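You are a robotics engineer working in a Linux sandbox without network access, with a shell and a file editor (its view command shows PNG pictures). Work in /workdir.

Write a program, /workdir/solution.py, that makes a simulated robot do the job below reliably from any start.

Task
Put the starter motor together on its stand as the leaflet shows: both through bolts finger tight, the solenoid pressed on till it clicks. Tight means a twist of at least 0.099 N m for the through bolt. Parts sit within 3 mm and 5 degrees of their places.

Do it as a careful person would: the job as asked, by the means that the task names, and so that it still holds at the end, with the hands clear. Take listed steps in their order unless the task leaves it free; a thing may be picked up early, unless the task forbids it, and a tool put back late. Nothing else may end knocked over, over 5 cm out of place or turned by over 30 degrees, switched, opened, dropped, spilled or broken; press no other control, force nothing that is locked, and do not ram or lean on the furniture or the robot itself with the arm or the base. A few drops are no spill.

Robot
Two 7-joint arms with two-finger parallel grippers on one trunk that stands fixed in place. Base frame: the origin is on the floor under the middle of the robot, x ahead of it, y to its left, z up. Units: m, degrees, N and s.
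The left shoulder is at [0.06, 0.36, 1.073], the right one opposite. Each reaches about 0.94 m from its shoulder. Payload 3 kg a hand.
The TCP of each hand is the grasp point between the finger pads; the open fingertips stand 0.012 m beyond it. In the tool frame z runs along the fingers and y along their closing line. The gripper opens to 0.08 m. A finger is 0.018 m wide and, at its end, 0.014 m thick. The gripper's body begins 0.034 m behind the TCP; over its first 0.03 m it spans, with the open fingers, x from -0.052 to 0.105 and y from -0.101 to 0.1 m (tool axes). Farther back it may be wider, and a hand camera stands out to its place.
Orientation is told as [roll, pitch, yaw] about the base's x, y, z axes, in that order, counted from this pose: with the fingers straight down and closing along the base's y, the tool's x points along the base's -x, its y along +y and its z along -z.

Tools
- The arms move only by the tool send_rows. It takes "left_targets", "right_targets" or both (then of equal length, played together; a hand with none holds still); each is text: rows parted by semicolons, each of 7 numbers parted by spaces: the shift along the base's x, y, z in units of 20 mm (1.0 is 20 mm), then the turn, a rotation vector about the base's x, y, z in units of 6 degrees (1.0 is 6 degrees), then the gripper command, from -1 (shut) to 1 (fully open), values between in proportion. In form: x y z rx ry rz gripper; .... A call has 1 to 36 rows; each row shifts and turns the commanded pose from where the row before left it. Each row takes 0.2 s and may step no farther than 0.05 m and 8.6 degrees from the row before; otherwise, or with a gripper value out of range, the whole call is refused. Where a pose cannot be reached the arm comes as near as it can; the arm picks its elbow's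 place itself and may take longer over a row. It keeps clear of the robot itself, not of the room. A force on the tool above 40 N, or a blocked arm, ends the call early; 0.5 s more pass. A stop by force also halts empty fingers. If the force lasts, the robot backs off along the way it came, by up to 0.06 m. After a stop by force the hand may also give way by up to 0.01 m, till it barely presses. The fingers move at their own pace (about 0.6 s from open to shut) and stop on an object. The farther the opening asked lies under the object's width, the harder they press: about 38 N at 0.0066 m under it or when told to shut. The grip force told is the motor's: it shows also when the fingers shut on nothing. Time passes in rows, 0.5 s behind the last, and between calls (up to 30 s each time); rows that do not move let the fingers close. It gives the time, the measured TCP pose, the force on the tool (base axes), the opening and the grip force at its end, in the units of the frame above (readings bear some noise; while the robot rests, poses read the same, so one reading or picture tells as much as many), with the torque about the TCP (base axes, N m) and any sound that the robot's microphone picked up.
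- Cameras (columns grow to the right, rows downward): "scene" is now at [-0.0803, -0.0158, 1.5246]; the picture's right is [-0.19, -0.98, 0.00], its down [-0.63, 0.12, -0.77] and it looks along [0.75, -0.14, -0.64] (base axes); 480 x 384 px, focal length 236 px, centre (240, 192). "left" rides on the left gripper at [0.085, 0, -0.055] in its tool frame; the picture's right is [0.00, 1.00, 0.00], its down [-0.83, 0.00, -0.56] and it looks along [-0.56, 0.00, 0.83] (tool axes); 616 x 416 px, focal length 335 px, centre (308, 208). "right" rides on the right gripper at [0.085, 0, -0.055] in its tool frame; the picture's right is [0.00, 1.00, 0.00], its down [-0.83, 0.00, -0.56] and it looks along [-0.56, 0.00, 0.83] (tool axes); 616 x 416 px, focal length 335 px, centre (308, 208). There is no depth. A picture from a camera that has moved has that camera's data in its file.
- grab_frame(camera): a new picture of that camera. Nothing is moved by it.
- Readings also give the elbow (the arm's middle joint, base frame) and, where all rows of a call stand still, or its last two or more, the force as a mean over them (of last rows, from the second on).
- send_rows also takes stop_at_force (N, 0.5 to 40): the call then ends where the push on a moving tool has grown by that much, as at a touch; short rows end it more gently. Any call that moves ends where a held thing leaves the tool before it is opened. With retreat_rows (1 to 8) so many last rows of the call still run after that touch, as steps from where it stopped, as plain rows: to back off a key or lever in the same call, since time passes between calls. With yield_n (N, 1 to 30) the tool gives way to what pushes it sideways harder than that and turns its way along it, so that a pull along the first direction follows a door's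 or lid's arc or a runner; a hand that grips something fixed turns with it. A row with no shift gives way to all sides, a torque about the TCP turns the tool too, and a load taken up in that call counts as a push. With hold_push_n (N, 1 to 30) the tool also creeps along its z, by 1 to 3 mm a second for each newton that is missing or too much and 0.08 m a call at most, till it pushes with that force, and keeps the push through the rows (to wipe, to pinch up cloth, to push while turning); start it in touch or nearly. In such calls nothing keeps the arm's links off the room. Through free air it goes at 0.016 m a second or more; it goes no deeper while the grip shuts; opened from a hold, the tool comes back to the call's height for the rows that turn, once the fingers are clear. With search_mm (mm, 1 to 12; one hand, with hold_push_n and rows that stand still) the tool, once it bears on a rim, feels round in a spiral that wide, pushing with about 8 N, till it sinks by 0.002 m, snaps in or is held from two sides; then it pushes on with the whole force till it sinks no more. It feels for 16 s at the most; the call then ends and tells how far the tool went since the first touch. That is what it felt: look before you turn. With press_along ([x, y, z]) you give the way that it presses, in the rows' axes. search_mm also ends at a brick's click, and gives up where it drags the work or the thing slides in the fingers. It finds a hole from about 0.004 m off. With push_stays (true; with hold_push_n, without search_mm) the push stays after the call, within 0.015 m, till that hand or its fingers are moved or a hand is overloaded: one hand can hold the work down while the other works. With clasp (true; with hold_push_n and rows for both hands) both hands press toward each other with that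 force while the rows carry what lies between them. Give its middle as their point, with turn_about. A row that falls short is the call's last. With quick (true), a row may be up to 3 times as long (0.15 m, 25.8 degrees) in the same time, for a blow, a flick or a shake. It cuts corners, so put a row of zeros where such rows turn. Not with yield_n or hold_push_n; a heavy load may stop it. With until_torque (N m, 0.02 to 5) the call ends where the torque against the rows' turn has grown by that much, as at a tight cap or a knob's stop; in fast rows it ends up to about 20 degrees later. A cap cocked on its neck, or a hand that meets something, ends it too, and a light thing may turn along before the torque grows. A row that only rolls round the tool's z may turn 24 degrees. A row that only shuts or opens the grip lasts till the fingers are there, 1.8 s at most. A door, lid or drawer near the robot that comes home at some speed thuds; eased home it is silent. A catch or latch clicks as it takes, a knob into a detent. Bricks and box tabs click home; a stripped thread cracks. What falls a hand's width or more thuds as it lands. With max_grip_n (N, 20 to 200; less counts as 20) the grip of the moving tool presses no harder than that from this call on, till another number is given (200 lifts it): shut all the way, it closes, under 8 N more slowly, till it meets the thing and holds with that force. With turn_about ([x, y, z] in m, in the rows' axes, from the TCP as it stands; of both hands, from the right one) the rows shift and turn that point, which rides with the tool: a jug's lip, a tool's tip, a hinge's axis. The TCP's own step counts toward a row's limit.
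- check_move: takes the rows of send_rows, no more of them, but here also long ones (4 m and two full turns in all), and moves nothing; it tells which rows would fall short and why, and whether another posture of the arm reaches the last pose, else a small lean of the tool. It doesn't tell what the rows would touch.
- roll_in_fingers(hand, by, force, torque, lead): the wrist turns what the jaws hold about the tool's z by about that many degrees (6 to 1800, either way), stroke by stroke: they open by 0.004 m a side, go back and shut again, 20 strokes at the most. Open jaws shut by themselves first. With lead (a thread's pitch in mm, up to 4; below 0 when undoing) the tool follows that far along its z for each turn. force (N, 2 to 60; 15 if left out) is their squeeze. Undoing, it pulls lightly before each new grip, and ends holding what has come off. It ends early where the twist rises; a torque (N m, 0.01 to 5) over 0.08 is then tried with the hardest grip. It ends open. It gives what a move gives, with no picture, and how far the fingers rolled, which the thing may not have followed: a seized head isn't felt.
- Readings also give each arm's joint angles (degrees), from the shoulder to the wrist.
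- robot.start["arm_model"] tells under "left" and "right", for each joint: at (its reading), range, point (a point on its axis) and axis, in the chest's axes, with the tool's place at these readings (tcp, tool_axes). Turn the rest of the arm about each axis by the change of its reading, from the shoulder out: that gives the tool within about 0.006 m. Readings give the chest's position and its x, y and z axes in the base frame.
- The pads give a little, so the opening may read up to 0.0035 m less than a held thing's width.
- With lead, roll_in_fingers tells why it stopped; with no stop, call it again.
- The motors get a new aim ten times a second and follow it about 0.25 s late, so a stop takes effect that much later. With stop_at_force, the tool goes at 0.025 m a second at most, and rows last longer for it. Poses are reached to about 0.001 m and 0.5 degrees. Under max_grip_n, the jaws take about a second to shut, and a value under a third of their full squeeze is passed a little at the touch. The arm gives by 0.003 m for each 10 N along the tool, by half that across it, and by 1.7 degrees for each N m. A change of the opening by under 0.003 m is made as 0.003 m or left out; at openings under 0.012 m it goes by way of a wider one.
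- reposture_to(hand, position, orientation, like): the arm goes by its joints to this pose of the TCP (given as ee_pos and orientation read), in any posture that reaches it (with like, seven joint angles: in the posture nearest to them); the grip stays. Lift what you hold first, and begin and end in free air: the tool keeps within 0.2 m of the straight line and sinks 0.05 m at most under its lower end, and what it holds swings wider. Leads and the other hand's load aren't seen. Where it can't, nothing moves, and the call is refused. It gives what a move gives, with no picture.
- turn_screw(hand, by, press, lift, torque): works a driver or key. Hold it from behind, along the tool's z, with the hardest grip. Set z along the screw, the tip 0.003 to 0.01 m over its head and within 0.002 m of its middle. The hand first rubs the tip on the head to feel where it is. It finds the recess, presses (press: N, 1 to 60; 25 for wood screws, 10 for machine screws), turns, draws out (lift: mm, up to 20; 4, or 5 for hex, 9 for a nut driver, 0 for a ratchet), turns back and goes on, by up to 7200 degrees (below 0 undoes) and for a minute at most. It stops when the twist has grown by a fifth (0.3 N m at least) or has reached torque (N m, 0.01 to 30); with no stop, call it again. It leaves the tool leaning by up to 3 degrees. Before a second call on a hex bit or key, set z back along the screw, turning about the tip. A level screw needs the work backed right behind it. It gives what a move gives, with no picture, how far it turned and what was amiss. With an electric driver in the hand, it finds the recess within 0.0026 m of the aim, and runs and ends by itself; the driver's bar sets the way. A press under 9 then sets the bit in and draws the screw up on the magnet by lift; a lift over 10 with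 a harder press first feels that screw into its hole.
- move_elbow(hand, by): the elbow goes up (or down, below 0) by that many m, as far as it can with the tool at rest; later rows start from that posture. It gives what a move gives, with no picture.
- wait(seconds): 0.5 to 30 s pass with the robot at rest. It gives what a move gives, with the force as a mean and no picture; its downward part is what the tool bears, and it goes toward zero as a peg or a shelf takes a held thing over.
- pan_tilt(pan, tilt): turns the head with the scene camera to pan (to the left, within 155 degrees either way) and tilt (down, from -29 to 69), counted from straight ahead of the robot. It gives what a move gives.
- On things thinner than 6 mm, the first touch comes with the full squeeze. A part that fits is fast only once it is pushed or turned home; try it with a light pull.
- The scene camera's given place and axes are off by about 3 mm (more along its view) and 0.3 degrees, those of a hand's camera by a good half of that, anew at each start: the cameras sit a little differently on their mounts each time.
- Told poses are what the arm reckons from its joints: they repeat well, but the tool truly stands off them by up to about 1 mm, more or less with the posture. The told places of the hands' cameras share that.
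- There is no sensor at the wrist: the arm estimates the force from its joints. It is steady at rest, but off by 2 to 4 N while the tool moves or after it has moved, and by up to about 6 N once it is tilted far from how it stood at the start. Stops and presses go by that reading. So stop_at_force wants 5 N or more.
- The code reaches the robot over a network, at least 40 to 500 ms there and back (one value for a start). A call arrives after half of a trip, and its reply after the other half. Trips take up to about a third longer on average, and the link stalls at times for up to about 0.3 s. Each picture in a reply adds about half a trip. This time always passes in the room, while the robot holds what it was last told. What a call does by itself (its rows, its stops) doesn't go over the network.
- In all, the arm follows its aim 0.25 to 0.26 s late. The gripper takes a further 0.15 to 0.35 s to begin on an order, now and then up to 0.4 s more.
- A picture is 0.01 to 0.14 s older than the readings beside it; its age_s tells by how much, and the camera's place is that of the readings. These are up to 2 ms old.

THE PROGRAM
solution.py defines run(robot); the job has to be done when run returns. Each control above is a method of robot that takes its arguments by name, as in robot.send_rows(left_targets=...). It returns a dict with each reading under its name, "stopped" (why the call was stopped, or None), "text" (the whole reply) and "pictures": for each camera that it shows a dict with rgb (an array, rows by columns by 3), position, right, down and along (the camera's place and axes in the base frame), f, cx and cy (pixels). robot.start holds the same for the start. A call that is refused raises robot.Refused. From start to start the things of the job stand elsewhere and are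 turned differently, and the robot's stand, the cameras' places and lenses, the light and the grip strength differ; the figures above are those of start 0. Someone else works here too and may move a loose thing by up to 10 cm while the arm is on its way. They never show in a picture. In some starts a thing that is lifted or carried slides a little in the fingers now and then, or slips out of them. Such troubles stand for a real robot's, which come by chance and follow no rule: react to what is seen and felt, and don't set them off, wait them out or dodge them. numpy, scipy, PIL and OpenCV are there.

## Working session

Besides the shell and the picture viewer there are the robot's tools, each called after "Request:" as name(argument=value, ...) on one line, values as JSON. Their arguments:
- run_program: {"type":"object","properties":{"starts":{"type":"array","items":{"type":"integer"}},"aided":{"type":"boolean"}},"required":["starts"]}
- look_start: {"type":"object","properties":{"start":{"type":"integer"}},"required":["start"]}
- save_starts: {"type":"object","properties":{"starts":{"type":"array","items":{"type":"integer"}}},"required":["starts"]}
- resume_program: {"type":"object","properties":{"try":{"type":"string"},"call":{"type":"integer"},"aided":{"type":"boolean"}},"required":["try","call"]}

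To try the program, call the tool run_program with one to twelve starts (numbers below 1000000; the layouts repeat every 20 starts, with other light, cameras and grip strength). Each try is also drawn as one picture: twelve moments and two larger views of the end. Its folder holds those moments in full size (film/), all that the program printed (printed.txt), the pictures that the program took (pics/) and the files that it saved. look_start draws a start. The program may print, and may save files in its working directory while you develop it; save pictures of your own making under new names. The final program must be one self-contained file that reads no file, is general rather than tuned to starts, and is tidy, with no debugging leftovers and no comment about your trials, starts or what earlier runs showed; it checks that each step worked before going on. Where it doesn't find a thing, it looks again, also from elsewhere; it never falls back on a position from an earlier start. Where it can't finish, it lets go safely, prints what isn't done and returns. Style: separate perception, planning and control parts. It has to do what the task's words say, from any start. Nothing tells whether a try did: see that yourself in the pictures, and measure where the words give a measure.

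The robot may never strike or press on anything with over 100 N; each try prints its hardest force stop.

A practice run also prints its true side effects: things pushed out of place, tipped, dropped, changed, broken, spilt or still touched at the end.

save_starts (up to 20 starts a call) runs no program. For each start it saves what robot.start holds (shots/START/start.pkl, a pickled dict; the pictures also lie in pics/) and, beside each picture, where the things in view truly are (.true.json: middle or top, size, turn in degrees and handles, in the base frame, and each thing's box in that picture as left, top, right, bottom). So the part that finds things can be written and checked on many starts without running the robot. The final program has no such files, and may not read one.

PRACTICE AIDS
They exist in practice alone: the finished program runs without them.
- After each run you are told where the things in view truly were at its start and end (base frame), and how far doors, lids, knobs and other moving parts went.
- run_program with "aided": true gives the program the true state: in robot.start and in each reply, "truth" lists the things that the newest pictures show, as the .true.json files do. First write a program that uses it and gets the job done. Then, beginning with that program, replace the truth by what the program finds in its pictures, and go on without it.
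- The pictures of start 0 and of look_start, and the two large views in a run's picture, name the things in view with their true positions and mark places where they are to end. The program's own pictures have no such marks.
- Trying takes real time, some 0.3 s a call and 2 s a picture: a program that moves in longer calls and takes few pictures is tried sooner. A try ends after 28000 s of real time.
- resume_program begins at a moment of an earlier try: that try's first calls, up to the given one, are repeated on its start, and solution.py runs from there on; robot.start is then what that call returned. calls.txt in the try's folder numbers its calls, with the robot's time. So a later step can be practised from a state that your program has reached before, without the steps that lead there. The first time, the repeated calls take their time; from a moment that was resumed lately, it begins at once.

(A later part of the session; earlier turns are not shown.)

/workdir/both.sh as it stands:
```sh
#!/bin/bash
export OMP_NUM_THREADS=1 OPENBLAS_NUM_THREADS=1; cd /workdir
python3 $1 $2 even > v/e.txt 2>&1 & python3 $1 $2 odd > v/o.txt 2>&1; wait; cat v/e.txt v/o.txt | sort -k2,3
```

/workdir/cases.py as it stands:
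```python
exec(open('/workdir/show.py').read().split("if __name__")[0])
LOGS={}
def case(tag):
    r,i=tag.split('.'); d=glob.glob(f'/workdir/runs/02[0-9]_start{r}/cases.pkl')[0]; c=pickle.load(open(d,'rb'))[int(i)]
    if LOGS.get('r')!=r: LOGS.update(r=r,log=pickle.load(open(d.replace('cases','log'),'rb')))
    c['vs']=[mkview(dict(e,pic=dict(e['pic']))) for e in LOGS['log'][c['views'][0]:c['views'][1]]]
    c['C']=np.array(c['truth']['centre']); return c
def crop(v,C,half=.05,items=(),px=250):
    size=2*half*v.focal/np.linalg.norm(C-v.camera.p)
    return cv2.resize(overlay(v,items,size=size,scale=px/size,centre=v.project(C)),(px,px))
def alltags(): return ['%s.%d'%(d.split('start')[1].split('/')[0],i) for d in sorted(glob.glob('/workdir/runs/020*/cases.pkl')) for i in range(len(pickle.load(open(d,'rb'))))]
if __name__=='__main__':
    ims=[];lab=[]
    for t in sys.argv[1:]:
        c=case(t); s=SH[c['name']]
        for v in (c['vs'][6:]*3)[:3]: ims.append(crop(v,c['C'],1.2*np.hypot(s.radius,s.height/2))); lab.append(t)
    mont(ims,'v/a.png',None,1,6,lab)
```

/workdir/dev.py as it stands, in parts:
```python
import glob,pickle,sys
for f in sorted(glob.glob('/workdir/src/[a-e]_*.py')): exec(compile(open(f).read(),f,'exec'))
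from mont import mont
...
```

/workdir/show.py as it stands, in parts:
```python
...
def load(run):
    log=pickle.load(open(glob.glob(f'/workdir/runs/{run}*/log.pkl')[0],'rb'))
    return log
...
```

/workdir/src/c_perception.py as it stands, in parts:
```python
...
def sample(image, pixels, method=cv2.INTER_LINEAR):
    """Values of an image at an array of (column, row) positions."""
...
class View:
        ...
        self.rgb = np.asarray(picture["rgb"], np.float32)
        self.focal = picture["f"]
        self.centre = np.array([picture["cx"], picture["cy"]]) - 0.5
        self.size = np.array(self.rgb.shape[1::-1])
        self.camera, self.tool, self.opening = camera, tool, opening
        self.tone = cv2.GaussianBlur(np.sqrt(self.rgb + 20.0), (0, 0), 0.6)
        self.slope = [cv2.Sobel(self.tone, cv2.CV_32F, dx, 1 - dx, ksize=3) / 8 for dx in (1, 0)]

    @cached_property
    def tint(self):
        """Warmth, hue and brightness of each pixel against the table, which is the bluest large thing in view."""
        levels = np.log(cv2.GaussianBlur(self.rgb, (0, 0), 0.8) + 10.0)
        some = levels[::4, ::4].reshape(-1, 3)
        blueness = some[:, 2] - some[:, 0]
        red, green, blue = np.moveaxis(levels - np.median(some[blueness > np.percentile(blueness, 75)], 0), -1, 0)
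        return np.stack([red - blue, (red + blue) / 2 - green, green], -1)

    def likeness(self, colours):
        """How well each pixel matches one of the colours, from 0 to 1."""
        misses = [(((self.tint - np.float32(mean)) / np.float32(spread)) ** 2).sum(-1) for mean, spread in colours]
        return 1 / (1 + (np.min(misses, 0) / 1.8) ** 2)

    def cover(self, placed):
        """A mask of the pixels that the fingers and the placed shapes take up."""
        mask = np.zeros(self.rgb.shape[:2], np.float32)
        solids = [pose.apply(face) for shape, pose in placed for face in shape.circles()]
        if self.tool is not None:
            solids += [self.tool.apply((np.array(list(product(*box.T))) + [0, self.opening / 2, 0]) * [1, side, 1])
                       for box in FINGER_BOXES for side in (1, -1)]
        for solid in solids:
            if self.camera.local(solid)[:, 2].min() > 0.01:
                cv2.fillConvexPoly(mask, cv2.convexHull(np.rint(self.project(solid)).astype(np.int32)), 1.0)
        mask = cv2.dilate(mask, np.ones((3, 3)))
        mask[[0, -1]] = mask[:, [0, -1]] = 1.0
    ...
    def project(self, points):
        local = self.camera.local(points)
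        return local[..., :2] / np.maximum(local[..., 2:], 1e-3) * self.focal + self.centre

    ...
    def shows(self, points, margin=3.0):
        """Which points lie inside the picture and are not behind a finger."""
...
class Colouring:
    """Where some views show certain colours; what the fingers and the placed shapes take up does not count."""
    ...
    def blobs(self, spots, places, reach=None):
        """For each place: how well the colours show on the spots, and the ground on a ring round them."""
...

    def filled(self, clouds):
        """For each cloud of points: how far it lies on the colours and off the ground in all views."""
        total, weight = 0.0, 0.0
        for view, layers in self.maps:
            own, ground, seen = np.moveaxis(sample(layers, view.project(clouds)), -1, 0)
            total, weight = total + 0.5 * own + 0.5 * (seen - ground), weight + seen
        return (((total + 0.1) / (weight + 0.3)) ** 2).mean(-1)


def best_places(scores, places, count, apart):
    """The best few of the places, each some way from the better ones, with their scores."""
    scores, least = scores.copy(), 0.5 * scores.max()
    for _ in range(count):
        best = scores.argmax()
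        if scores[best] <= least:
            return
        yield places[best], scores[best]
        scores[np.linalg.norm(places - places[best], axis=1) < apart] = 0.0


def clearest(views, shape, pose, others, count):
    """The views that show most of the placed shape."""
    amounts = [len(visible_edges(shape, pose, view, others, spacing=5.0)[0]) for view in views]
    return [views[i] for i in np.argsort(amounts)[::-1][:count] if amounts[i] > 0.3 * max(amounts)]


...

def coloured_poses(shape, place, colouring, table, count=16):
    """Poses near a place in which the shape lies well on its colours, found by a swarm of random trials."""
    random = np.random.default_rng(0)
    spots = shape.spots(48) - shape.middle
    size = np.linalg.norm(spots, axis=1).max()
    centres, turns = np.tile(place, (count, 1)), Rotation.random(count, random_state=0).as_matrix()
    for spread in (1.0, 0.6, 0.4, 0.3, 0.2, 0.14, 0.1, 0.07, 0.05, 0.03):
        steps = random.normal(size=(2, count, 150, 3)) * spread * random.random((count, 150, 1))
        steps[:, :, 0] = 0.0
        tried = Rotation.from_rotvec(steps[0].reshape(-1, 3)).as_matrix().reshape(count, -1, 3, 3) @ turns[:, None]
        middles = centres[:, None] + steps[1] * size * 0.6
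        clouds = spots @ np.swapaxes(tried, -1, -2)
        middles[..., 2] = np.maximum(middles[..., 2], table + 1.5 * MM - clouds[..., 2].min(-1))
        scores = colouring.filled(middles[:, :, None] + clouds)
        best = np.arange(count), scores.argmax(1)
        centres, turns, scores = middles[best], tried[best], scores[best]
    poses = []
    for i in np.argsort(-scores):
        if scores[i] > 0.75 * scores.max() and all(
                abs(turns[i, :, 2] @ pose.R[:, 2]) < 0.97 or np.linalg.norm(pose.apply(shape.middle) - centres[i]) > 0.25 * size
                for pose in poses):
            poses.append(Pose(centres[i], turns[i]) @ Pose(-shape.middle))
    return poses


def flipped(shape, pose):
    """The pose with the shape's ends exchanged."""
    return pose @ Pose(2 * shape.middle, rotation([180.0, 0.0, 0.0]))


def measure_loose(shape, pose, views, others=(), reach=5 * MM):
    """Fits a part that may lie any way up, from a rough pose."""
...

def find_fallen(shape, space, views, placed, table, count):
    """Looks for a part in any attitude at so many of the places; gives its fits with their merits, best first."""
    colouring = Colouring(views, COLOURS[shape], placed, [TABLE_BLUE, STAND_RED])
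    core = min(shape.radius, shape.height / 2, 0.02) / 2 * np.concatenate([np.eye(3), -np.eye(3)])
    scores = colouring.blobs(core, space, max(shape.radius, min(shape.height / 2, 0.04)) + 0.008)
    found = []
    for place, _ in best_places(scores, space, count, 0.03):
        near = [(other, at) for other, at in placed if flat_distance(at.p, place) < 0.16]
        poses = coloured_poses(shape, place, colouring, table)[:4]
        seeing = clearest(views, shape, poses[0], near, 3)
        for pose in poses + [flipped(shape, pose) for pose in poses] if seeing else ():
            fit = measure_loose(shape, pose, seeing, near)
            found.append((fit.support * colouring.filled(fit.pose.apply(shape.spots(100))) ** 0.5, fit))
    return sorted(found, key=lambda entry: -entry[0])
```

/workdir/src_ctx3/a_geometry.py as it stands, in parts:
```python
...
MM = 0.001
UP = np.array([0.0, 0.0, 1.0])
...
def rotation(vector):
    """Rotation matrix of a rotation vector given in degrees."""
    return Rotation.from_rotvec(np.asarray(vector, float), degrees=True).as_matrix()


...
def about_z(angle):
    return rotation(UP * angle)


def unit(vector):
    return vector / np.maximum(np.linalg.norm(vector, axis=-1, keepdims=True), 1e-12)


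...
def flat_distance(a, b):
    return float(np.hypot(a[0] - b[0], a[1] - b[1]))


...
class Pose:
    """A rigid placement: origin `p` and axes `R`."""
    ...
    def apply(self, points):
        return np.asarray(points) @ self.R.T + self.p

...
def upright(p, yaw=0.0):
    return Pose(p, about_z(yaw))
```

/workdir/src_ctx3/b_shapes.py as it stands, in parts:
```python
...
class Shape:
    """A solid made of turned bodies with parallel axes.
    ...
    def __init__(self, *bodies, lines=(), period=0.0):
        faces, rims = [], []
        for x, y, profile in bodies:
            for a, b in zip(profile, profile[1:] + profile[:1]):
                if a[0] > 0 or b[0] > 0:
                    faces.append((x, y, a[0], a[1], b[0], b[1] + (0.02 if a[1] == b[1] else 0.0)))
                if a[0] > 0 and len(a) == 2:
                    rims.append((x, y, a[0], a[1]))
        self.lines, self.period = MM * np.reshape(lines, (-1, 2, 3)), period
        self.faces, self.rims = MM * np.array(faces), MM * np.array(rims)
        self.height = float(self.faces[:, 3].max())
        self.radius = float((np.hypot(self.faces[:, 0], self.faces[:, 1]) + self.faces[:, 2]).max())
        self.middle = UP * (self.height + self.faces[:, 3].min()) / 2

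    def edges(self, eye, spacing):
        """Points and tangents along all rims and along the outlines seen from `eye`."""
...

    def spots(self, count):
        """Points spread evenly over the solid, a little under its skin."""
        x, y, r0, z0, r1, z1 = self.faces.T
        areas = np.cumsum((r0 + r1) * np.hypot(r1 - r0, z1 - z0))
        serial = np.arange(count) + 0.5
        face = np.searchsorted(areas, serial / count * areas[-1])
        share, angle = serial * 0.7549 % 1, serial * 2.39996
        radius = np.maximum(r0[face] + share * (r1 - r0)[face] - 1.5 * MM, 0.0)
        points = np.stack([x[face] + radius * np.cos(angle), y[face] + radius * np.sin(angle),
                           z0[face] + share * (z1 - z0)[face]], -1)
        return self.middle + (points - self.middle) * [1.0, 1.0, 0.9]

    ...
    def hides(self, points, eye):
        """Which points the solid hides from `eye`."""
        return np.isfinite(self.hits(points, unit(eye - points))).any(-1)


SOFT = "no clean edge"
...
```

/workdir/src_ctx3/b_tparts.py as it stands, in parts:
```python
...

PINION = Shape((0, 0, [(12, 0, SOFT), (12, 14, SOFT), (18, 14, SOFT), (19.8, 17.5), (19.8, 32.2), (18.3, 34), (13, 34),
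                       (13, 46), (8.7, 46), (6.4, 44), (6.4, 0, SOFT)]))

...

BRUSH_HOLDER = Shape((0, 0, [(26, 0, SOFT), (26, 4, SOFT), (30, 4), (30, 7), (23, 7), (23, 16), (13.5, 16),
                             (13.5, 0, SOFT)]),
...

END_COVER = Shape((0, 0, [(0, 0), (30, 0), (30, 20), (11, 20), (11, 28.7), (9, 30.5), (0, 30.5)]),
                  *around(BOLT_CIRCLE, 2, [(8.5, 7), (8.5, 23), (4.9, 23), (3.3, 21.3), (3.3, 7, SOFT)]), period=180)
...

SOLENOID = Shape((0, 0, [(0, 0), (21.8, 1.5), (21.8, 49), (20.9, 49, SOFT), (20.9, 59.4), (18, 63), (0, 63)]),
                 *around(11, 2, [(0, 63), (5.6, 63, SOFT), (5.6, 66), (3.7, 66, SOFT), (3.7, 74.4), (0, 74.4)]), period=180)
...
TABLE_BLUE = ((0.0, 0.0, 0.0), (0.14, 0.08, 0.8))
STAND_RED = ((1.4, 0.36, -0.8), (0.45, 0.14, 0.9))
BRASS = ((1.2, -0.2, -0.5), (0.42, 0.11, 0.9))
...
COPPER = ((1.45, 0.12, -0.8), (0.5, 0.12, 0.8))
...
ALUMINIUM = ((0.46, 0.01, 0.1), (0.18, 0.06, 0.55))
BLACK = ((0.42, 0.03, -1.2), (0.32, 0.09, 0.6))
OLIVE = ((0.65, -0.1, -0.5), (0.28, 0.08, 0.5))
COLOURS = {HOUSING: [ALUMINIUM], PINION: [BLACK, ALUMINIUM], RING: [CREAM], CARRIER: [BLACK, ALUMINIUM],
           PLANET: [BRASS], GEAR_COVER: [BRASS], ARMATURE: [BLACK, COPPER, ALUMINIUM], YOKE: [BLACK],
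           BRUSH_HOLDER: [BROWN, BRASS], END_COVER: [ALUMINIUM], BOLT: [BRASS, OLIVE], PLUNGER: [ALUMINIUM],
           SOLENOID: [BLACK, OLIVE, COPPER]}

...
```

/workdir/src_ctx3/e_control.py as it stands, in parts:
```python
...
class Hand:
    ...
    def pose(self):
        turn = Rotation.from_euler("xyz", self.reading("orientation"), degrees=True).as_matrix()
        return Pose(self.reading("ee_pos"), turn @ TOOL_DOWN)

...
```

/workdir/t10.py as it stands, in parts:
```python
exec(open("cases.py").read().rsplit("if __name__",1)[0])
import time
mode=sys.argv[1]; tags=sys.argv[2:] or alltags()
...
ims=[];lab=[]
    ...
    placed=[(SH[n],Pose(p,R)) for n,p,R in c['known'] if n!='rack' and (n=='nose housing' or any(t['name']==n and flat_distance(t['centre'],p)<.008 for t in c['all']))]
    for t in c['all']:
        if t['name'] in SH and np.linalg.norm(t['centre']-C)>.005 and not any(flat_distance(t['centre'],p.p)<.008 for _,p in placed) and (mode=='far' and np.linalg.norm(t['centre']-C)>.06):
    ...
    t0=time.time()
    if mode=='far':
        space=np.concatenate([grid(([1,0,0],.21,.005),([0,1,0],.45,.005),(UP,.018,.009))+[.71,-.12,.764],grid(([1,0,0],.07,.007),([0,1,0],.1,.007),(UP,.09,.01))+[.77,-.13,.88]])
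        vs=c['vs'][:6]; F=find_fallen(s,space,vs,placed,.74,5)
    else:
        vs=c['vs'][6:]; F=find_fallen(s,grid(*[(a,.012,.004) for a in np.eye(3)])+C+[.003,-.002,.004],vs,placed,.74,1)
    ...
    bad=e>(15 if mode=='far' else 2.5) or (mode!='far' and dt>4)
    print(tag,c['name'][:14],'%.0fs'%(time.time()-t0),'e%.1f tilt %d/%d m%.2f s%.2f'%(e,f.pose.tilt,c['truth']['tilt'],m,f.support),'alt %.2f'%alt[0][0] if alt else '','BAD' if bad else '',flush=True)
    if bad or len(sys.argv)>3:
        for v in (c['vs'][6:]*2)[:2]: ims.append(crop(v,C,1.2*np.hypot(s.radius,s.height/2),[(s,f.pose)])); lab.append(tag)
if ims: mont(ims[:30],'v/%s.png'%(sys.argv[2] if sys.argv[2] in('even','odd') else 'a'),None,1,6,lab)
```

View /workdir/v/a.png

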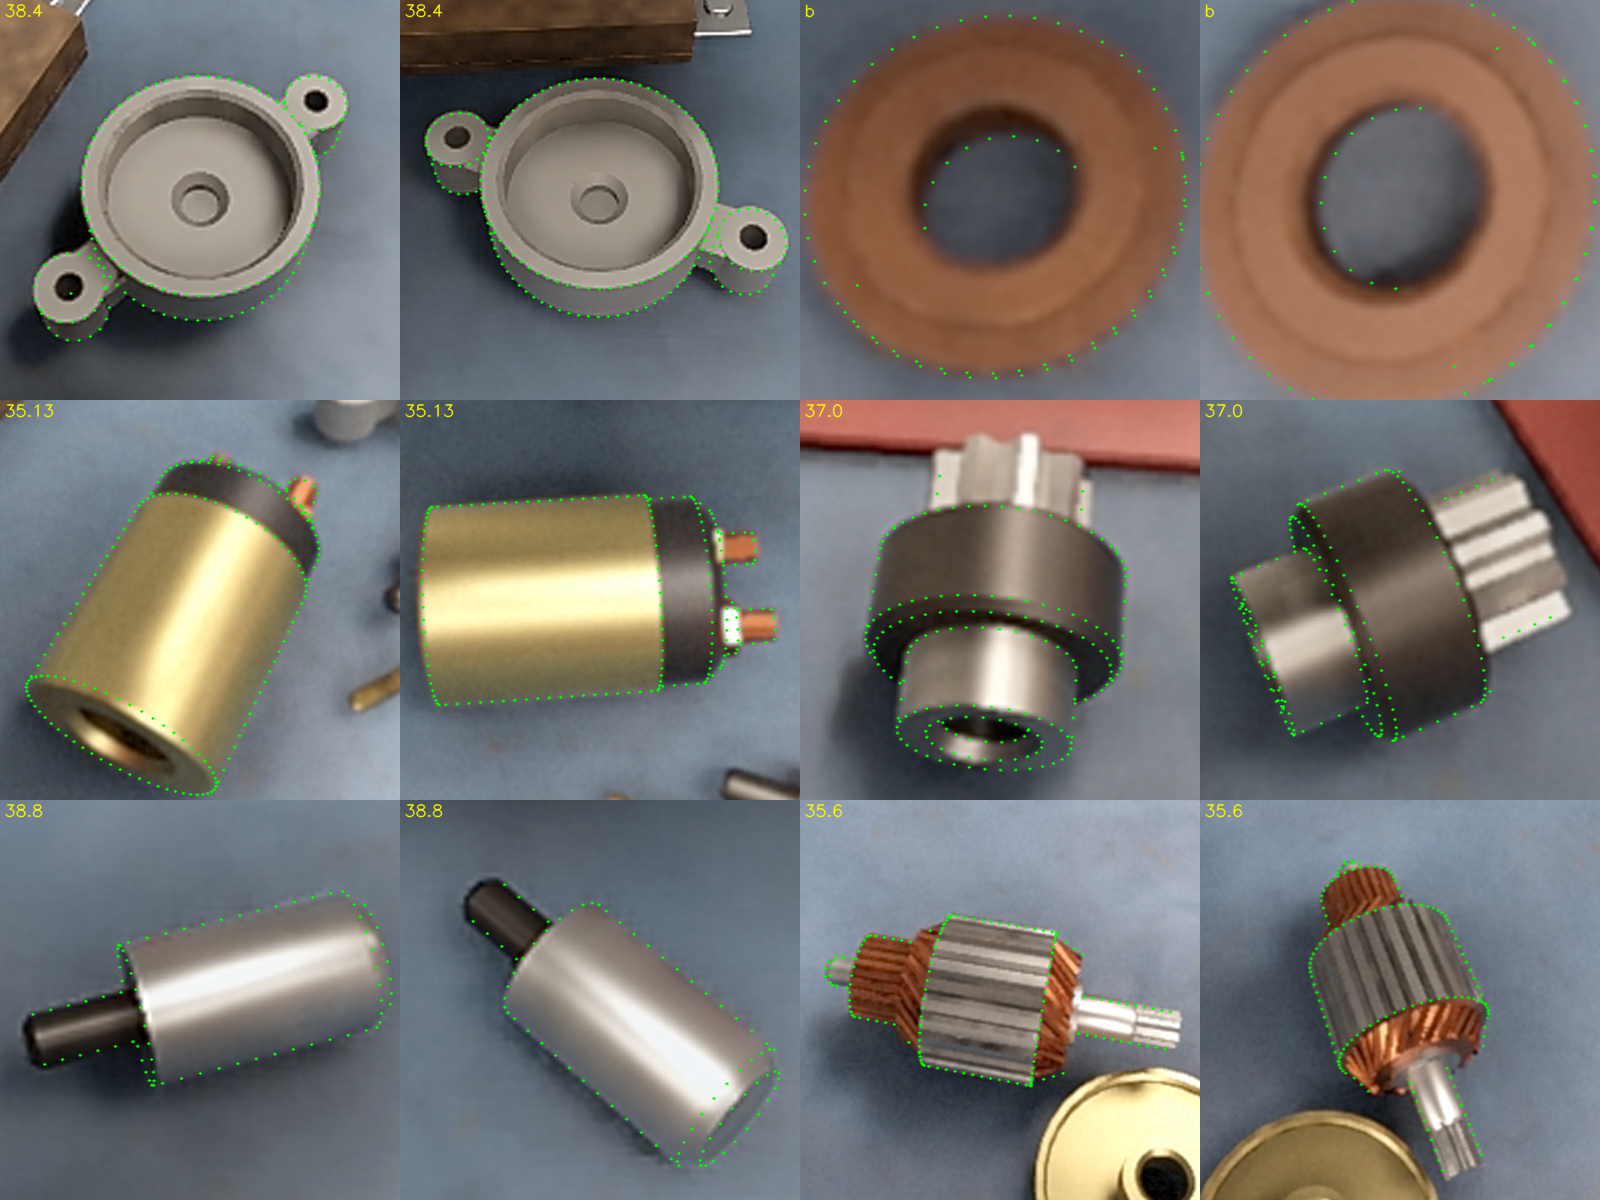

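```bash
cd /workdir && cat > ed.py <<'E'
def sub(f,a,b):
    f='/workdir/src/'+f+'.py'; s=open(f).read(); assert s.count(a)==1,(f,a,s.count(a)); open(f,'w').write(s.replace(a,b))
def cut(f,a,z,b):
    f='/workdir/src/'+f+'.py'; s=open(f).read(); i=s.index(a); j=s.index(z,i+1) if z else len(s); open(f,'w').write(s[:i]+b+s[j:])
E
python3 - <<'E'
from ed import *
sub('b_tparts','''[(26, 0, SOFT), (26, 4, SOFT), (30, 4),''','''[(23.5, 0), (23.5, 4, SOFT), (30, 4),''')
sub('b_tparts','''[(0, 0), (30, 0), (30, 20), (11, 20), (11, 28.7), (9, 30.5), (0, 30.5)]),''','''[(26.4, 0), (30, 0), (30, 20), (11, 20), (11, 28.7), (9, 30.5), (0, 30.5), (0, 15), (24.5, 15, SOFT),
                          (24.5, 2)]),''')
sub('b_tparts','''[(0, 0), (21.8, 1.5), (21.8, 49), (20.9, 49, SOFT), (20.9, 59.4), (18, 63), (0, 63)]),''','''[(12.3, 0), (21.8, 1.5), (21.8, 49), (20.9, 49, SOFT), (20.9, 59.4), (18, 63), (0, 63), (0, 36),
                         (10.5, 36, SOFT), (10.5, 2, SOFT)]),''')
sub('b_tparts','''PLUNGER: [ALUMINIUM],
           SOLENOID: [BLACK, OLIVE, COPPER]}''','''PLUNGER: [ALUMINIUM],
           SOLENOID: [BLACK, OLIVE, BRASS, COPPER]}''')
sub('b_shapes','''        self.lines, self.period = MM * np.reshape(lines, (-1, 2, 3)), period
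''','''        self.bodies, self.lines, self.period = bodies, MM * np.reshape(lines, (-1, 2, 3)), period
''')
sub('b_shapes','''    def spots(self, count):''','''    @cached_property
    def outlines(self):
        """Points just inside and just outside the main body's outline, counted from its middle.

        They are seen from the side of the x axis, at every fifth degree from the top down.
        """
        body, table = Shape(self.bodies[0]), []
        for angle in np.arange(0.0, 180.1, 5.0):
            eye = self.middle + rotation([0.0, angle, 0.0]) @ UP * 0.25
            points, tangents = body.edges(eye, self.radius / 20)
            across = 1.6 * MM * unit(np.cross(tangents, points - eye))
            first, second = (body.hides(2 * (points + side * across) - eye, eye) for side in (1, -1))
            inward = across * np.where(first, 1, -1)[:, None]
            pairs = np.stack([points + inward, points - inward])[:, first != second]
            table.append(pairs[:, np.linspace(0, pairs.shape[1] - 1, 40).astype(int)] - self.middle)
        return np.array(table)

    def spots(self, count):''')
cut('c_perception','    def filled(self','def best_places','''    def contrast(self, shape, middles, turns):
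        """For poses given by the shape's middle and axes: how well it stands out from the ground there."""
        spots = middles[:, None] + (shape.spots(24) - shape.middle) @ np.swapaxes(turns, 1, 2)
        axes, total, weight = turns[:, :, 2], 0.0, 0.3
        for view, layers in self.maps:
            sight = unit(view.camera.p - middles)
            side = unit(np.cross(axes, sight))
            angles = np.degrees(np.arccos(np.clip((sight * axes).sum(1), -1.0, 1.0)))
            frames = np.stack([np.cross(side, axes), side, axes], 1)
            outline = shape.outlines[np.rint(angles / 5).astype(int)].reshape(len(middles), -1, 3) @ frames
            values = sample(layers, view.project(np.concatenate([spots, middles[:, None] + outline], 1)))
            own, ground, seen = np.moveaxis(values, -1, 0)
            body, (inside, outside) = (own + seen) / 2 - 1.5 * ground, np.split(ground[:, 24:], 2, 1)
            total += body[:, :24].mean(1) + 2 * ((seen[:, 24:64] - inside) * outside).mean(1)
            weight += seen.mean(1)
        return total / weight / 3


''')
cut('c_perception','def coloured_poses','def flipped','''def likely_poses(shape, place, colouring, table, count=24, trials=80):
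    """Poses near a place in which the shape stands out best, found by swarms of random trials; best first."""
    random = np.random.default_rng(0)
    spots = shape.spots(100) - shape.middle
    size = np.linalg.norm(spots, axis=1).max()
    middles, turns = np.tile(place, (count, 1)), Rotation.random(count, random_state=0).as_matrix()
    for spread in np.geomspace(1.2, 0.03, 14):
        turn, shift = random.normal(size=(2, count * trials, 3)) * spread * np.tile(np.linspace(0, 1, trials), count)[:, None]
        turns = Rotation.from_rotvec(turn).as_matrix() @ turns.repeat(trials, 0)
        middles = middles.repeat(trials, 0) + 0.5 * size * shift
        resting = table + 1.5 * MM - (turns[:, 2] @ spots.T).min(1)
        middles[:, 2] = np.maximum(middles[:, 2], resting)
        scores = (colouring.contrast(shape, middles, turns) - np.minimum(5 * (middles[:, 2] - resting), 0.04)
                  - 20 * np.maximum(np.linalg.norm(middles - place, axis=1) - size, 0.0))
        best = np.arange(count) * trials + scores.reshape(count, trials).argmax(1)
        middles, turns, scores = middles[best], turns[best], scores[best]
    kept = []
    for i in np.argsort(-scores):
        if all(abs(turns[i, :, 2] @ turns[j, :, 2]) < 0.98 or np.linalg.norm(middles[i] - middles[j]) > 0.2 * size for j in kept):
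            kept.append(i)
    return [Pose(middles[i], turns[i]) @ Pose(-shape.middle) for i in kept]


''')
cut('c_perception','def find_fallen',None,'''def find_fallen(shape, space, views, placed, table, count):
    """Looks for a part in any attitude at so many of the places; gives its fits with their merits, best first."""
    def colouring(some):
        return Colouring(some, COLOURS[shape], placed, [TABLE_BLUE, STAND_RED])

    core = min(shape.radius, shape.height / 2, 0.02) / 2 * np.concatenate([np.eye(3), -np.eye(3)])
    scores = colouring(views).blobs(core, space, max(shape.radius, min(shape.height / 2, 0.04)) + 0.008)
    found = []
    for place, _ in best_places(scores, space, count, 0.03):
        near = [(other, at) for other, at in placed if flat_distance(at.p, place) < 0.16]
        seeing = clearest(views, shape, Pose(place - shape.middle), near, 3)
        if not seeing:
            continue
        colours = colouring(seeing)
        poses = likely_poses(shape, place, colours, table)[:5]
        fits = [measure_loose(shape, pose, seeing, near) for pose in poses + [flipped(shape, pose) for pose in poses]]
        most = max(fit.points for fit in fits) + 1
        for fit in fits:
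            contrast = colours.contrast(shape, fit.pose.apply(shape.middle)[None], fit.pose.R[None])[0]
            found.append(((fit.support - 0.3) * fit.points / most + 0.5 * contrast, fit))
    return sorted(found, key=lambda entry: -entry[0])
''')
E
time ./both.sh t10.py near | cut -c1-75 | paste - - | column -t -s$'\t'
```

```text
bash: column: command not found

real	1m53.699s
user	3m19.105s
sys	0m1.522s
```

```bash
cd /workdir && cat v/e.txt v/o.txt | sort -k2,3 | sed -E 's/ (gear|cover|holder|drive|bolt|yoke) / /; s/ tilt / /'
```

```text
37.9 armature 2s e0.9 90/90 m0.55 s0.60 alt 0.39 
35.6 armature 3s e1.6 89/90 m0.55 s0.62 alt 0.36 
38.5 armature 3s e1.8 88/89 m0.64 s0.66 alt 0.45 
35.12 brush 3s e0.7 0/0 m0.75 s0.83 alt 0.37 
36.1 brush 5s e0.7 0/0 m0.81 s0.84 alt 0.52 
35.3 end 7s e0.5 0/0 m0.67 s0.69 alt 0.21 
36.4 end 8s e0.5 0/0 m0.70 s0.77 alt 0.19 
38.4 end 7s e0.9 178/180 m0.67 s0.71 alt 0.33 
21.4 field 3s e0.6 89/90 m0.66 s0.58 alt 0.49 
27.0 field 3s e0.7 89/90 m0.65 s0.67 alt 0.52 
35.8 field 2s e0.8 0/0 m0.60 s0.62 alt 0.50 
36.10 field 3s e0.9 0/0 m0.61 s0.66 alt 0.50 
37.2 field 3s e1.8 0/0 m0.58 s0.70 alt 0.43 
38.3 field 3s e0.5 0/0 m0.82 s0.85 alt 0.65 
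21.8 cover 3s e0.5 23/24 m0.83 s0.84 alt 0.40 
35.0 cover 3s e0.6 0/0 m0.76 s0.78 alt 0.34 
36.8 cover 3s e1.3 0/0 m0.86 s0.87 alt 0.46 
37.4 cover 3s e0.9 25/25 m0.69 s0.70 alt 0.40 
38.6 cover 2s e1.2 0/0 m0.80 s0.77 alt 0.50 
21.9 pinion 2s e3.8 0/180 m0.57 s0.57 alt 0.52 BAD
35.1 pinion 2s e0.8 66/67 m0.55 s0.62 alt 0.34 
37.0 pinion 3s e0.2 90/90 m0.61 s0.64 alt 0.49 
35.5 planet carrier 5s e1.1 77/78 m0.66 s0.67 alt 0.22 
37.3 planet carrier 5s e2.1 83/83 m0.55 s0.64 alt 0.15 
38.0 planet carrier 5s e0.5 77/78 m0.64 s0.67 alt 0.23 
21.10 planet 2s e0.7 0/180 m0.64 s0.66 alt 0.53 
21.3 planet 2s e1.0 92/90 m0.74 s0.72 alt 0.73 
21.6 planet 2s e0.7 2/0 m0.56 s0.49 alt 0.50 
35.4 planet 2s e0.8 1/0 m0.56 s0.50 alt 0.51 
35.9 planet 1s e1.0 89/90 m0.53 s0.56 alt 0.50 
36.11 planet 1s e1.2 94/90 m0.80 s0.77 alt 0.77 BAD
36.12 planet 2s e1.5 0/0 m0.53 s0.59 alt 0.35 
36.9 planet 2s e1.5 1/180 m0.64 s0.63 alt 0.53 
37.8 planet 2s e1.5 92/90 m0.87 s0.82 alt 0.85 
38.1 planet 2s e0.8 90/90 m0.81 s0.81 alt 0.76 
38.2 planet 1s e0.9 1/0 m0.64 s0.60 alt 0.56 
21.2 ring 3s e0.4 0/0 m0.92 s0.91 alt 0.77 
35.7 ring 2s e0.5 0/0 m0.77 s0.79 alt 0.64 
36.3 ring 2s e0.9 0/0 m0.90 s0.90 alt 0.75 
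37.1 ring 2s e1.3 0/0 m0.83 s0.84 alt 0.72 
38.10 ring 2s e1.0 7/7 m0.71 s0.75 alt 0.56 
21.0 solenoid 4s e1.1 0/0 m0.65 s0.60 alt 0.19 
35.13 solenoid 5s e1.1 90/90 m0.58 s0.58 alt 0.31 
36.2 solenoid 5s e0.5 62/63 m0.63 s0.68 alt 0.22 
37.6 solenoid 5s e1.9 90/90 m0.68 s0.69 alt 0.40 
38.9 solenoid 5s e1.0 48/48 m0.66 s0.72 alt 0.35 
27.3 solenoid 6s e0.4 90/90 m0.65 s0.70 alt 0.32 
21.5 solenoid plung 2s e0.5 89/90 m0.52 s0.59 alt 0.25 
27.1 solenoid plung 2s e1.6 89/90 m0.61 s0.64 alt 0.30 
35.11 solenoid plung 2s e1.0 90/90 m0.55 s0.54 alt 0.39 
36.5 solenoid plung 2s e1.1 89/90 m0.46 s0.56 alt 0.25 
37.10 solenoid plung 2s e3.1 86/90 m0.45 s0.58 alt 0.25 BAD
38.8 solenoid plung 2s e0.9 89/90 m0.57 s0.57 alt 0.37 
21.1 through 3s e1.5 87/88 m0.49 s0.55 alt 0.31 
21.7 through 3s e1.5 88/88 m0.51 s0.56 alt 0.34 
27.2 through 3s e0.8 87/88 m0.61 s0.68 alt 0.44 
27.4 through 3s e1.7 88/88 m0.50 s0.57 alt 0.31 
35.10 through 3s e0.3 87/88 m0.46 s0.52 alt 0.32 
36.0 through 3s e0.9 97/98 m0.62 s0.67 alt 0.43 
36.6 through 3s e39.5 87/98 m0.80 s0.80 alt 0.56 BAD
37.5 through 4s e1.7 87/88 m0.60 s0.64 alt 0.26 
37.7 through 4s e3.9 86/91 m0.41 s0.48 alt 0.31 BAD
38.12 through 3s e0.6 87/88 m0.67 s0.74 alt 0.36 
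38.7 through 3s e0.5 87/88 m0.65 s0.70 alt 0.36 
```

```bash
cd /workdir && python3 - <<'E'
from ed import *
sub('b_tparts','''(18, 14, SOFT), (19.8, 17.5), (19.8, 32.2), (18.3, 34), (13, 34),
                       (13, 46), (8.7, 46), (6.4, 44), (6.4, 0, SOFT)]))''','''(18.3, 14), (19.8, 16), (19.8, 32.2), (18.3, 34), (13, 34),
                       (13, 46), (8.7, 46), (6.4, 44), (6.4, 0)]))''')
sub('c_perception','(fit.support - 0.3) * fit.points / most + 0.5','(fit.support - 0.3) * np.sqrt(fit.points / most) + 0.5')
E
python3 t10.py near 21.9 35.1 37.0 38.6 21.2;  time ./both.sh t10.py far | sed -E 's/ (gear|cover|holder|drive|bolt|yoke) / /; s/ tilt / /' | awk '{ if ($0 ~ /BAD|NONE/) print; else { printf "%s:%s,%s,%s; ", $1, $(NF-3), $(NF-1)=="alt"?$NF:"-", $(NF-5) } }'
```

```text
21.9 pinion drive 2s e1.3 tilt 178/180 m0.63 s0.71 alt 0.58 
35.1 pinion drive 2s e0.9 tilt 67/67 m0.47 s0.51 alt 0.28 
37.0 pinion drive 3s e0.2 tilt 90/90 m0.55 s0.55 alt 0.44 
38.6 gear cover 2s e1.2 tilt 0/0 m0.80 s0.77 alt 0.62 
21.2 ring gear 2s e0.4 tilt 0/0 m0.92 s0.91 alt 0.80 
35.6:m0.64,0.23,e0.7; 37.9:m0.64,0.23,e0.6; 38.5:m0.66,0.29,e2.2; 35.12:m0.63,0.29,e1.0; 36.1:m0.76,0.42,e1.7; 35.3:m0.64,0.21,e0.9; 36.4:m0.61,0.24,e0.9; 38.4:m0.71,0.31,e1.7; 21.4:e0.2,-,field; 27.0:e1.4,-,field; 35.8:e1.3,-,field; 36.10:m0.76,0.15,e1.2; 37.2:m0.70,0.29,e2.7; 38.3:m0.83,0.20,e1.1; 21.8:m0.76,0.29,e0.1; 35.0:e0.5,-,cover; 36.8:e0.8,-,cover; 37.4:e1.0,-,cover; 38.6 cover 5s e59.7 173/0 m0.53 s0.88 alt 0.53 BAD
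21.9:m0.57,0.22,e1.6; 35.1:m0.50,0.22,e1.2; 37.0:m0.49,0.20,e1.5; 35.5:m0.57,0.35,e0.9; 37.3 planet carrier 17s e23.6 139/83 m0.28 s0.39 alt 0.25 BAD
38.0:m0.69,0.24,e1.3; 21.10 planet 3s e161.1 85/180 m0.65 s0.78 alt 0.64 BAD
21.3 planet 6s e255.0 85/90 m0.71 s0.81 alt 0.70 BAD
21.6 planet 5s e270.7 94/0 m0.75 s0.83 alt 0.62 BAD
35.4 planet 4s e258.8 85/0 m0.60 s0.71 alt 0.44 BAD
35.9 planet 5s e139.1 7/90 m0.65 s0.81 alt 0.57 BAD
36.11 planet 4s e285.2 94/90 m0.72 s0.80 alt 0.70 BAD
36.12 planet 7s e411.0 86/0 m0.70 s0.80 alt 0.60 BAD
36.9 planet 5s e453.6 85/180 m0.69 s0.80 alt 0.50 BAD
37.8 planet 3s e242.8 93/90 m0.59 s0.66 alt 0.55 BAD
38.1:m0.63,0.45,e1.1; 38.2:m0.80,0.47,e2.9; 21.2:m0.80,0.43,e0.4; 35.7:m0.67,0.59,e0.7; 36.3:m0.70,0.23,e0.6; 37.1:m0.67,0.43,e1.7; 38.10 ring 6s e235.0 130/7 m0.68 s0.75 alt 0.52 BAD
36.2:m0.57,0.28,e0.6; 21.0:m0.72,0.32,e1.2; 37.6:m0.72,0.17,e2.8; 27.3:e0.5,-,solenoid; 38.9 solenoid 24s e50.0 147/48 m0.16 s0.26 alt 0.11 BAD
35.13:e1.8,-,solenoid; 21.5:m0.52,0.35,e1.2; 27.1:m0.58,0.40,e1.7; 35.11:m0.49,0.44,e1.6; 36.5 solenoid plung 9s e225.1 97/90 m0.40 s0.45 alt 0.36 BAD
37.10 solenoid plung 8s e359.1 102/90 m0.42 s0.54 alt 0.34 BAD
38.8:m0.57,0.49,e0.5; 21.1:m0.53,0.36,e2.0; 21.7:m0.38,0.28,e13.2; 27.2 through 9s e829.6 109/88 m0.25 s0.38 alt 0.23 BAD
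27.4:m0.55,0.36,e10.0; 35.10:m0.48,0.29,e8.0; 36.0:m0.58,0.29,e1.1; 36.6 through 10s e36.0 102/98 m0.54 s0.56 alt 0.44 BAD
37.5 through 8s e336.0 68/88 m0.35 s0.52 alt 0.34 BAD
37.7 through 11s e17.9 110/91 m0.57 s0.66 alt 0.55 BAD
38.12 through 8s e334.4 58/88 m0.56 s0.88 alt 0.42 BAD
38.7 through 7s e29.9 122/88 m0.49 s0.56 alt 0.45 BAD
real	5m51.062s
user	11m0.419s
sys	0m2.102s
```

```bash
cd /workdir && python3 - <<'E'
s=open('t10.py').read()
s=s.replace("        for v in (c['vs'][6:]*2)[:2]: ims","        if mode=='far':\n            for P in (f.pose.apply(s.middle),C): v=clearest(vs,s,Pose(P-s.middle),(),1)[0]; ims.append(crop(v,P,.07,[(s,f.pose)])); lab.append(tag)\n        else:\n          for v in (c['vs'][6:]*2)[:2]: ims")
open('t10.py','w').write(s)
E
python3 t10.py far 38.6 21.10 21.6 35.4 35.9 36.9 37.8 38.10 36.5 37.10 27.2 37.5 38.12 38.7 38.9 >/dev/null
```

```text
(no output)
```

View /workdir/v/a.png

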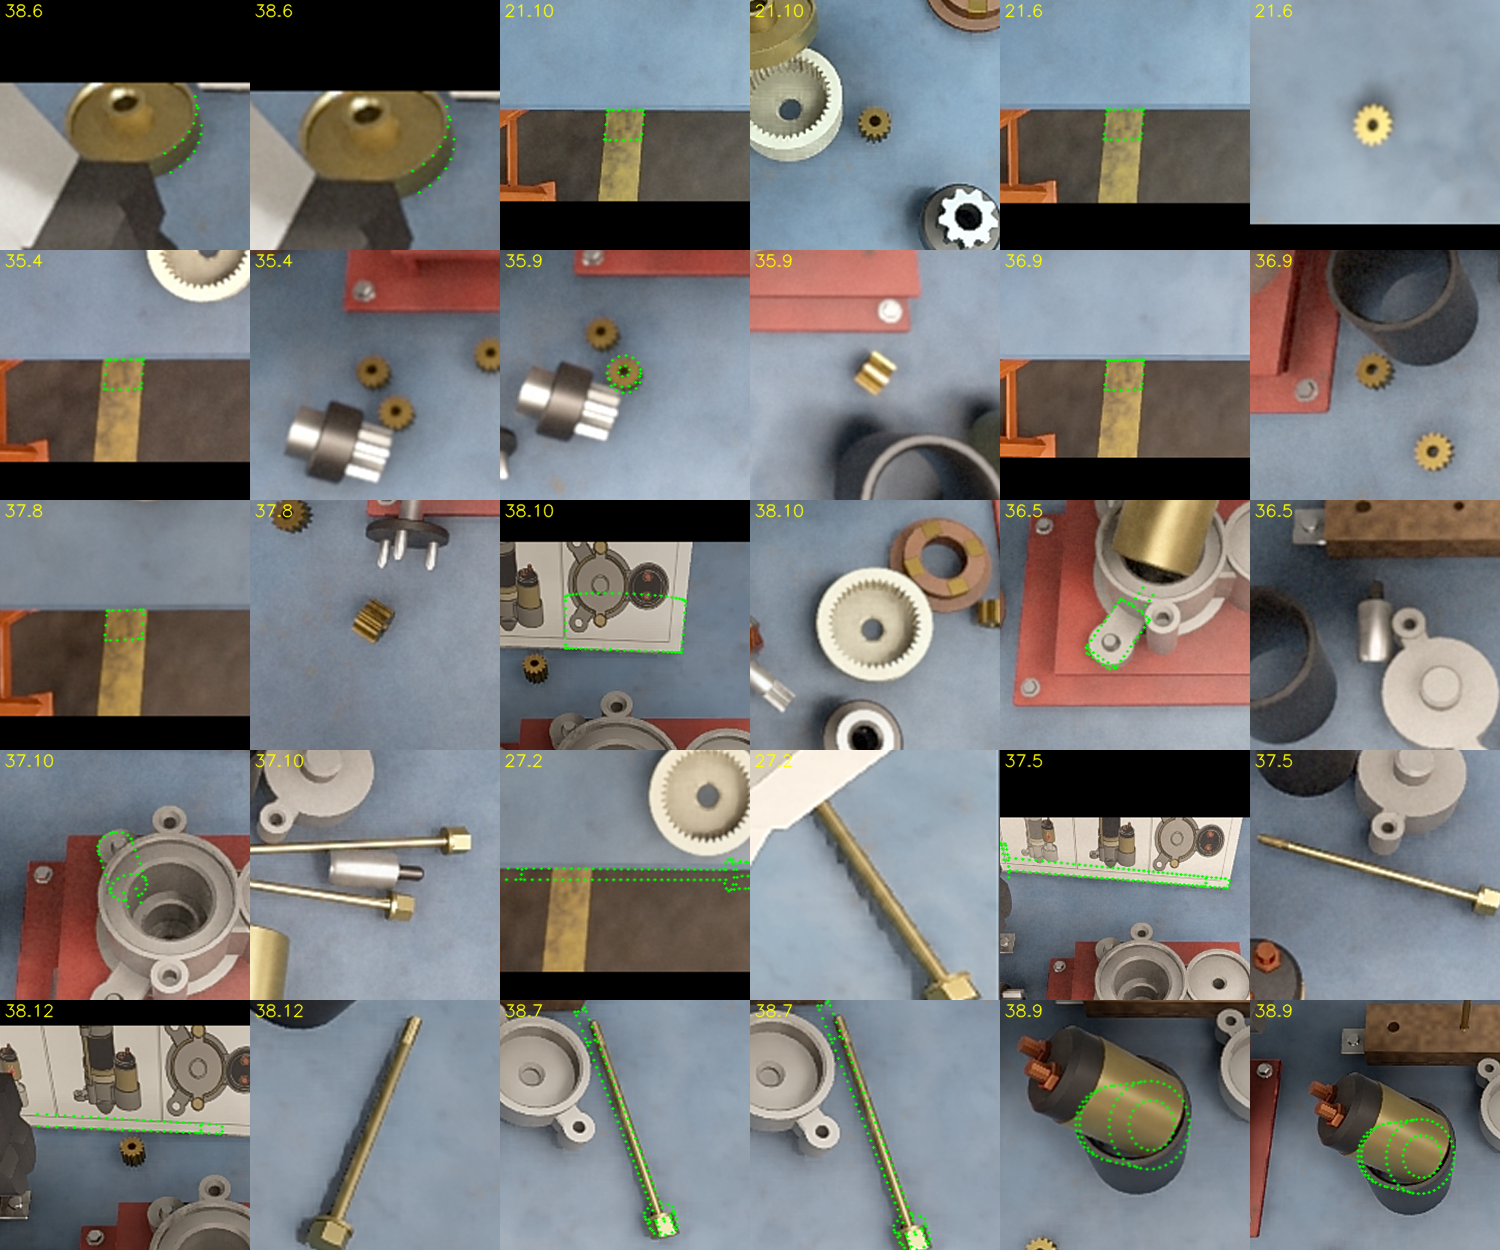

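```bash
cd /workdir && python3 - <<'E'
from ed import *
cut('c_perception','def likely_poses','    kept = []','''def likely_poses(shape, place, colouring, table, count=30, trials=80):
    """Poses near a place in which the shape stands out best, found by swarms of random trials; best first."""
    random = np.random.default_rng(0)
    spots = shape.spots(100) - shape.middle
    size = np.linalg.norm(spots, axis=1).max()
    tilts = np.resize([0, 90, 90, 180, 90, 45, 90, 90, 135, 90], count)
    turns = np.array([about_z(137.5 * i) @ rotation([0.0, tilt, 0.0]) for i, tilt in enumerate(tilts)])
    middles = place + turns[:, :, 2] * np.resize([-0.4, 0.0, 0.4], count)[:, None] * shape.height
    for spread in np.geomspace(0.8, 0.02, 14):
        turn, shift = random.normal(size=(2, count * trials, 3)) * random.random((2, count * trials, 3)) ** 2 * spread
        turn[::trials] = shift[::trials] = 0.0
        before = turns.repeat(trials, 0)
        turns = Rotation.from_rotvec(2 * turn).as_matrix() @ before
        pivots = random.uniform(-0.5, 0.5, (count * trials, 1)) * shape.height
        middles = middles.repeat(trials, 0) + size * shift + pivots * (before - turns)[:, :, 2]
        resting = table + 1.5 * MM - (turns[:, 2] @ spots.T).min(1)
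        middles[:, 2] = np.maximum(middles[:, 2], resting)
        scores = (colouring.contrast(shape, middles, turns) - np.minimum(5 * (middles[:, 2] - resting), 0.04)
                  - 20 * np.maximum(np.linalg.norm(middles - place, axis=1) - size, 0.0))
        best = np.arange(count) * trials + scores.reshape(count, trials).argmax(1)
        middles, turns, scores = middles[best], turns[best], scores[best]
''')
cut('c_perception','''        seeing = clearest(views, shape, Pose(place - shape.middle), near, 3)''',None,'''        colours = colouring([view for view in views if view.shows(place[None])[0]])
        poses = likely_poses(shape, place, colours, table)[:5]
        seeing = clearest(views, shape, poses[0], near, 3)
        if not seeing:
            continue
        fits = [measure_loose(shape, pose, seeing, near) for pose in poses + [flipped(shape, pose) for pose in poses]]
        most = max(fit.points for fit in fits) + 1
        for fit in fits:
            contrast = colours.contrast(shape, fit.pose.apply(shape.middle)[None], fit.pose.R[None])[0]
            found.append((((fit.support - 0.3) * np.sqrt(fit.points / most) + 0.5) * max(contrast, 0.0), fit))
    return sorted(found, key=lambda entry: -entry[0])
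''')
sub('c_perception','''axes, total, weight = turns[:, :, 2], 0.0, 0.3''','''axes, total, weight = turns[:, :, 2], np.zeros(len(turns)), 0.4''')
sub('b_tparts','''PINION = ''','''LUGS = Shape(*[(x, y, [(0, -40), (13, -40), (13, -24), (0, -24)]) for x, y in ((47, 27), (-47, 27), (36, 18), (-36, 18))])

PINION = ''')
s=open('t10.py').read()
i=s.index("    for t in c['all']:"); j=s.index("    t0=time")
s=s[:i]+'''    placed.append((LUGS,placed[0][1])); r,k=tag.split('.'); near=pickle.load(open('v/near.pkl','rb')) if os.path.exists('v/near.pkl') else {}
    for t in c['all']:
        if t['name'] in SH and np.linalg.norm(t['centre']-C)>.005 and not any(flat_distance(t['centre'],p.p)<.008 for _,p in placed):
            sh=SH[t['name']]; o=[Pose(*v) for g,v in near.items() if g.startswith(r) and np.linalg.norm(Pose(*v).apply(sh.middle)-t['centre'])<.005]
            if o or t['tilt']<5: placed.append((sh,o[0] if o else upright(t['centre']-sh.middle,t['yaw']+90)))
'''+s[j:]
s=s.replace("import time","import time,os\nOUT={}").replace("([1,0,0],.21,.005)","([1,0,0],.19,.005)").replace("vs,placed,.74,5)","vs,placed,.74,6)")
s=s.replace("    alt=[","    OUT[tag]=(f.pose.p,f.pose.R); rank=len({tuple(np.round(g.pose.apply(s.middle)/.05)) for m2,g in F if m2>max([m3 for m3,h in F if np.linalg.norm(h.pose.apply(s.middle)-C)<.025] or [-9])})\n    alt=[").replace("'BAD' if bad else ''","'BAD r%d'%rank if bad else ''")
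s+="\nif mode=='near': pickle.dump(OUT,open('v/near_%s.pkl'%sys.argv[2],'wb'))\n"
open('t10.py','w').write(s)
E
cat > brief.sh <<'E'
sed -E 's/ (gear|cover|holder|drive|bolt|yoke) / /; s/ tilt / /' | awk '{ if ($0 ~ /BAD|NONE|rror/) print "\n" $0; else { m=$0; sub(/.* m/,"",m); sub(/ s0.../,"",m); sub(/ alt /,">",m); printf "%s:%s", $1, m } }'
E
./both.sh t10.py near >/dev/null; python3 -c "
import pickle;pickle.dump({**pickle.load(open('v/near_even.pkl','rb')),**pickle.load(open('v/near_odd.pkl','rb'))},open('v/near.pkl','wb'))"; ./both.sh t10.py near | bash brief.sh
```

```text
35.6:0.45>0.28 37.9:0.44>0.29 38.5:0.51>0.35 35.12:0.52>0.32 36.1:0.59>0.42 35.3:0.53>0.20 36.4:0.56>0.20 
38.4 end 8s e0.9 166/180 m0.33 s0.45 alt 0.28 BAD r0
21.4:0.57>0.47 27.0:0.58>0.50 35.8:0.46>0.42 36.10:0.41>0.38 37.2:0.34>0.31 38.3:0.58>0.47 21.8:0.67>0.45 35.0:0.56>0.31 36.8:0.61>0.47 37.4:0.56>0.44 38.6:0.63>0.51 21.9:0.49>0.46 35.1:0.38>0.26 37.0:0.44>0.37 35.5:0.52>0.18 37.3:0.37>0.14 38.0:0.48>0.17 21.10:0.55>0.46 21.3:0.62>0.59 21.6:0.52>0.46 35.4:0.51>0.45 35.9:0.51>0.49 
36.11 planet 2s e1.2 94/90 m0.66 s0.77 alt 0.66 BAD r0
36.12:0.39>0.29 36.9:0.53>0.47 37.8:0.74>0.74 38.1:0.60>0.55 38.2:0.60>0.55 21.2:0.67>0.54 35.7:0.54>0.46 36.3:0.68>0.57 37.1:0.57>0.51 38.10:0.46>0.39 
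38.9 solenoid 5s e2.1 42/48 m0.23 s0.39 alt 0.19 BAD r0
21.0:0.53>0.28 27.3:0.53>0.29 35.13:0.47>0.28 37.6:0.55>0.36 36.2:0.42>0.19 21.5:0.36>0.25 27.1:0.44>0.25 35.11:0.47>0.33 36.5:0.41>0.29 
37.10 solenoid plung 2s e3.7 78/90 m0.23 s0.50 alt 0.19 BAD r0
38.8:0.45>0.30 21.1:0.36>0.29 21.7:0.41>0.25 27.2:0.50>0.35 27.4:0.53>0.24 35.10:0.37>0.31 36.0:0.44>0.28 36.6:0.40>0.30 
37.5 through 4s e2.6 88/88 m0.41 s0.55 alt 0.28 BAD r0
37.7:0.41>0.28 
38.12 through 4s e4.6 86/88 m0.41 s0.62 alt 0.28 BAD r0
38.7:0.50>0.30 
```

```bash
cd /workdir && time ./both.sh t10.py far | bash brief.sh
```

```text
35.6:0.45>0.19 37.9:0.42>0.21 38.5:0.50>0.24 35.12:0.41>0.21 36.1:0.47>0.29 35.3:0.50>0.20 36.4:0.52>0.19 38.4:0.51>0.19 21.4:0.54  27.0:0.53>0.16 35.8:0.43  36.10:0.50>0.11 37.2:0.44>0.22 38.3:0.60>0.12 21.8:0.55>0.23 35.0:0.51  36.8:0.49>0.12 37.4:0.46>0.14 
38.6 cover 5s e47.7 173/0 m0.36 s0.91 alt 0.35 BAD r1
21.9:0.48>0.19 35.1:0.38>0.19 37.0:0.35>0.22 35.5:0.44>0.22 37.3:0.34>0.23 38.0:0.51>0.25 21.10:0.41>0.40 21.3:0.43>0.38 21.6:0.49>0.42 35.4:0.43>0.33 35.9:0.39>0.35 36.11:0.53>0.38 36.12:0.44>0.43 36.9:0.60>0.42 37.8:0.41>0.32 38.1:0.46>0.28 38.2:0.69>0.33 21.2:0.56>0.29 
35.7 ring 10s e292.2 132/0 m0.58 s0.86 alt 0.42 BAD r2
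36.3:0.51>0.23 
37.1 ring 8s e357.2 132/0 m0.47 s0.82 alt 0.43 BAD r2
38.10:0.40>0.33 21.0:0.52>0.27 36.2:0.39>0.28 27.3:0.62>0.22 37.6:0.52  
38.9 solenoid 30s e464.8 100/48 m0.24 s0.41 alt 0.20 BAD r2
35.13:0.47>0.20 21.5:0.36>0.26 27.1:0.40>0.26 35.11:0.42>0.24 36.5:0.33>0.26 
37.10 solenoid plung 12s e203.4 138/90 m0.27 s0.47 alt 0.27 BAD r7
38.8:0.48>0.27 21.1:0.39>0.21 
21.7 through 13s e169.1 87/88 m0.42 s0.69 alt 0.40 BAD r1

27.2 through 12s e524.2 85/88 m0.19 s0.29 alt 0.19 BAD r21
27.4:0.48>0.26 35.10:0.36>0.25 36.0:0.45>0.27 
36.6 through 15s e40.1 87/98 m0.49 s0.66 alt 0.45 BAD r1
37.5:0.47>0.27 37.7:0.49>0.33 38.12:0.54>0.22 38.7:0.43>0.28 
real	7m39.564s
user	14m43.952s
sys	0m2.765s
```

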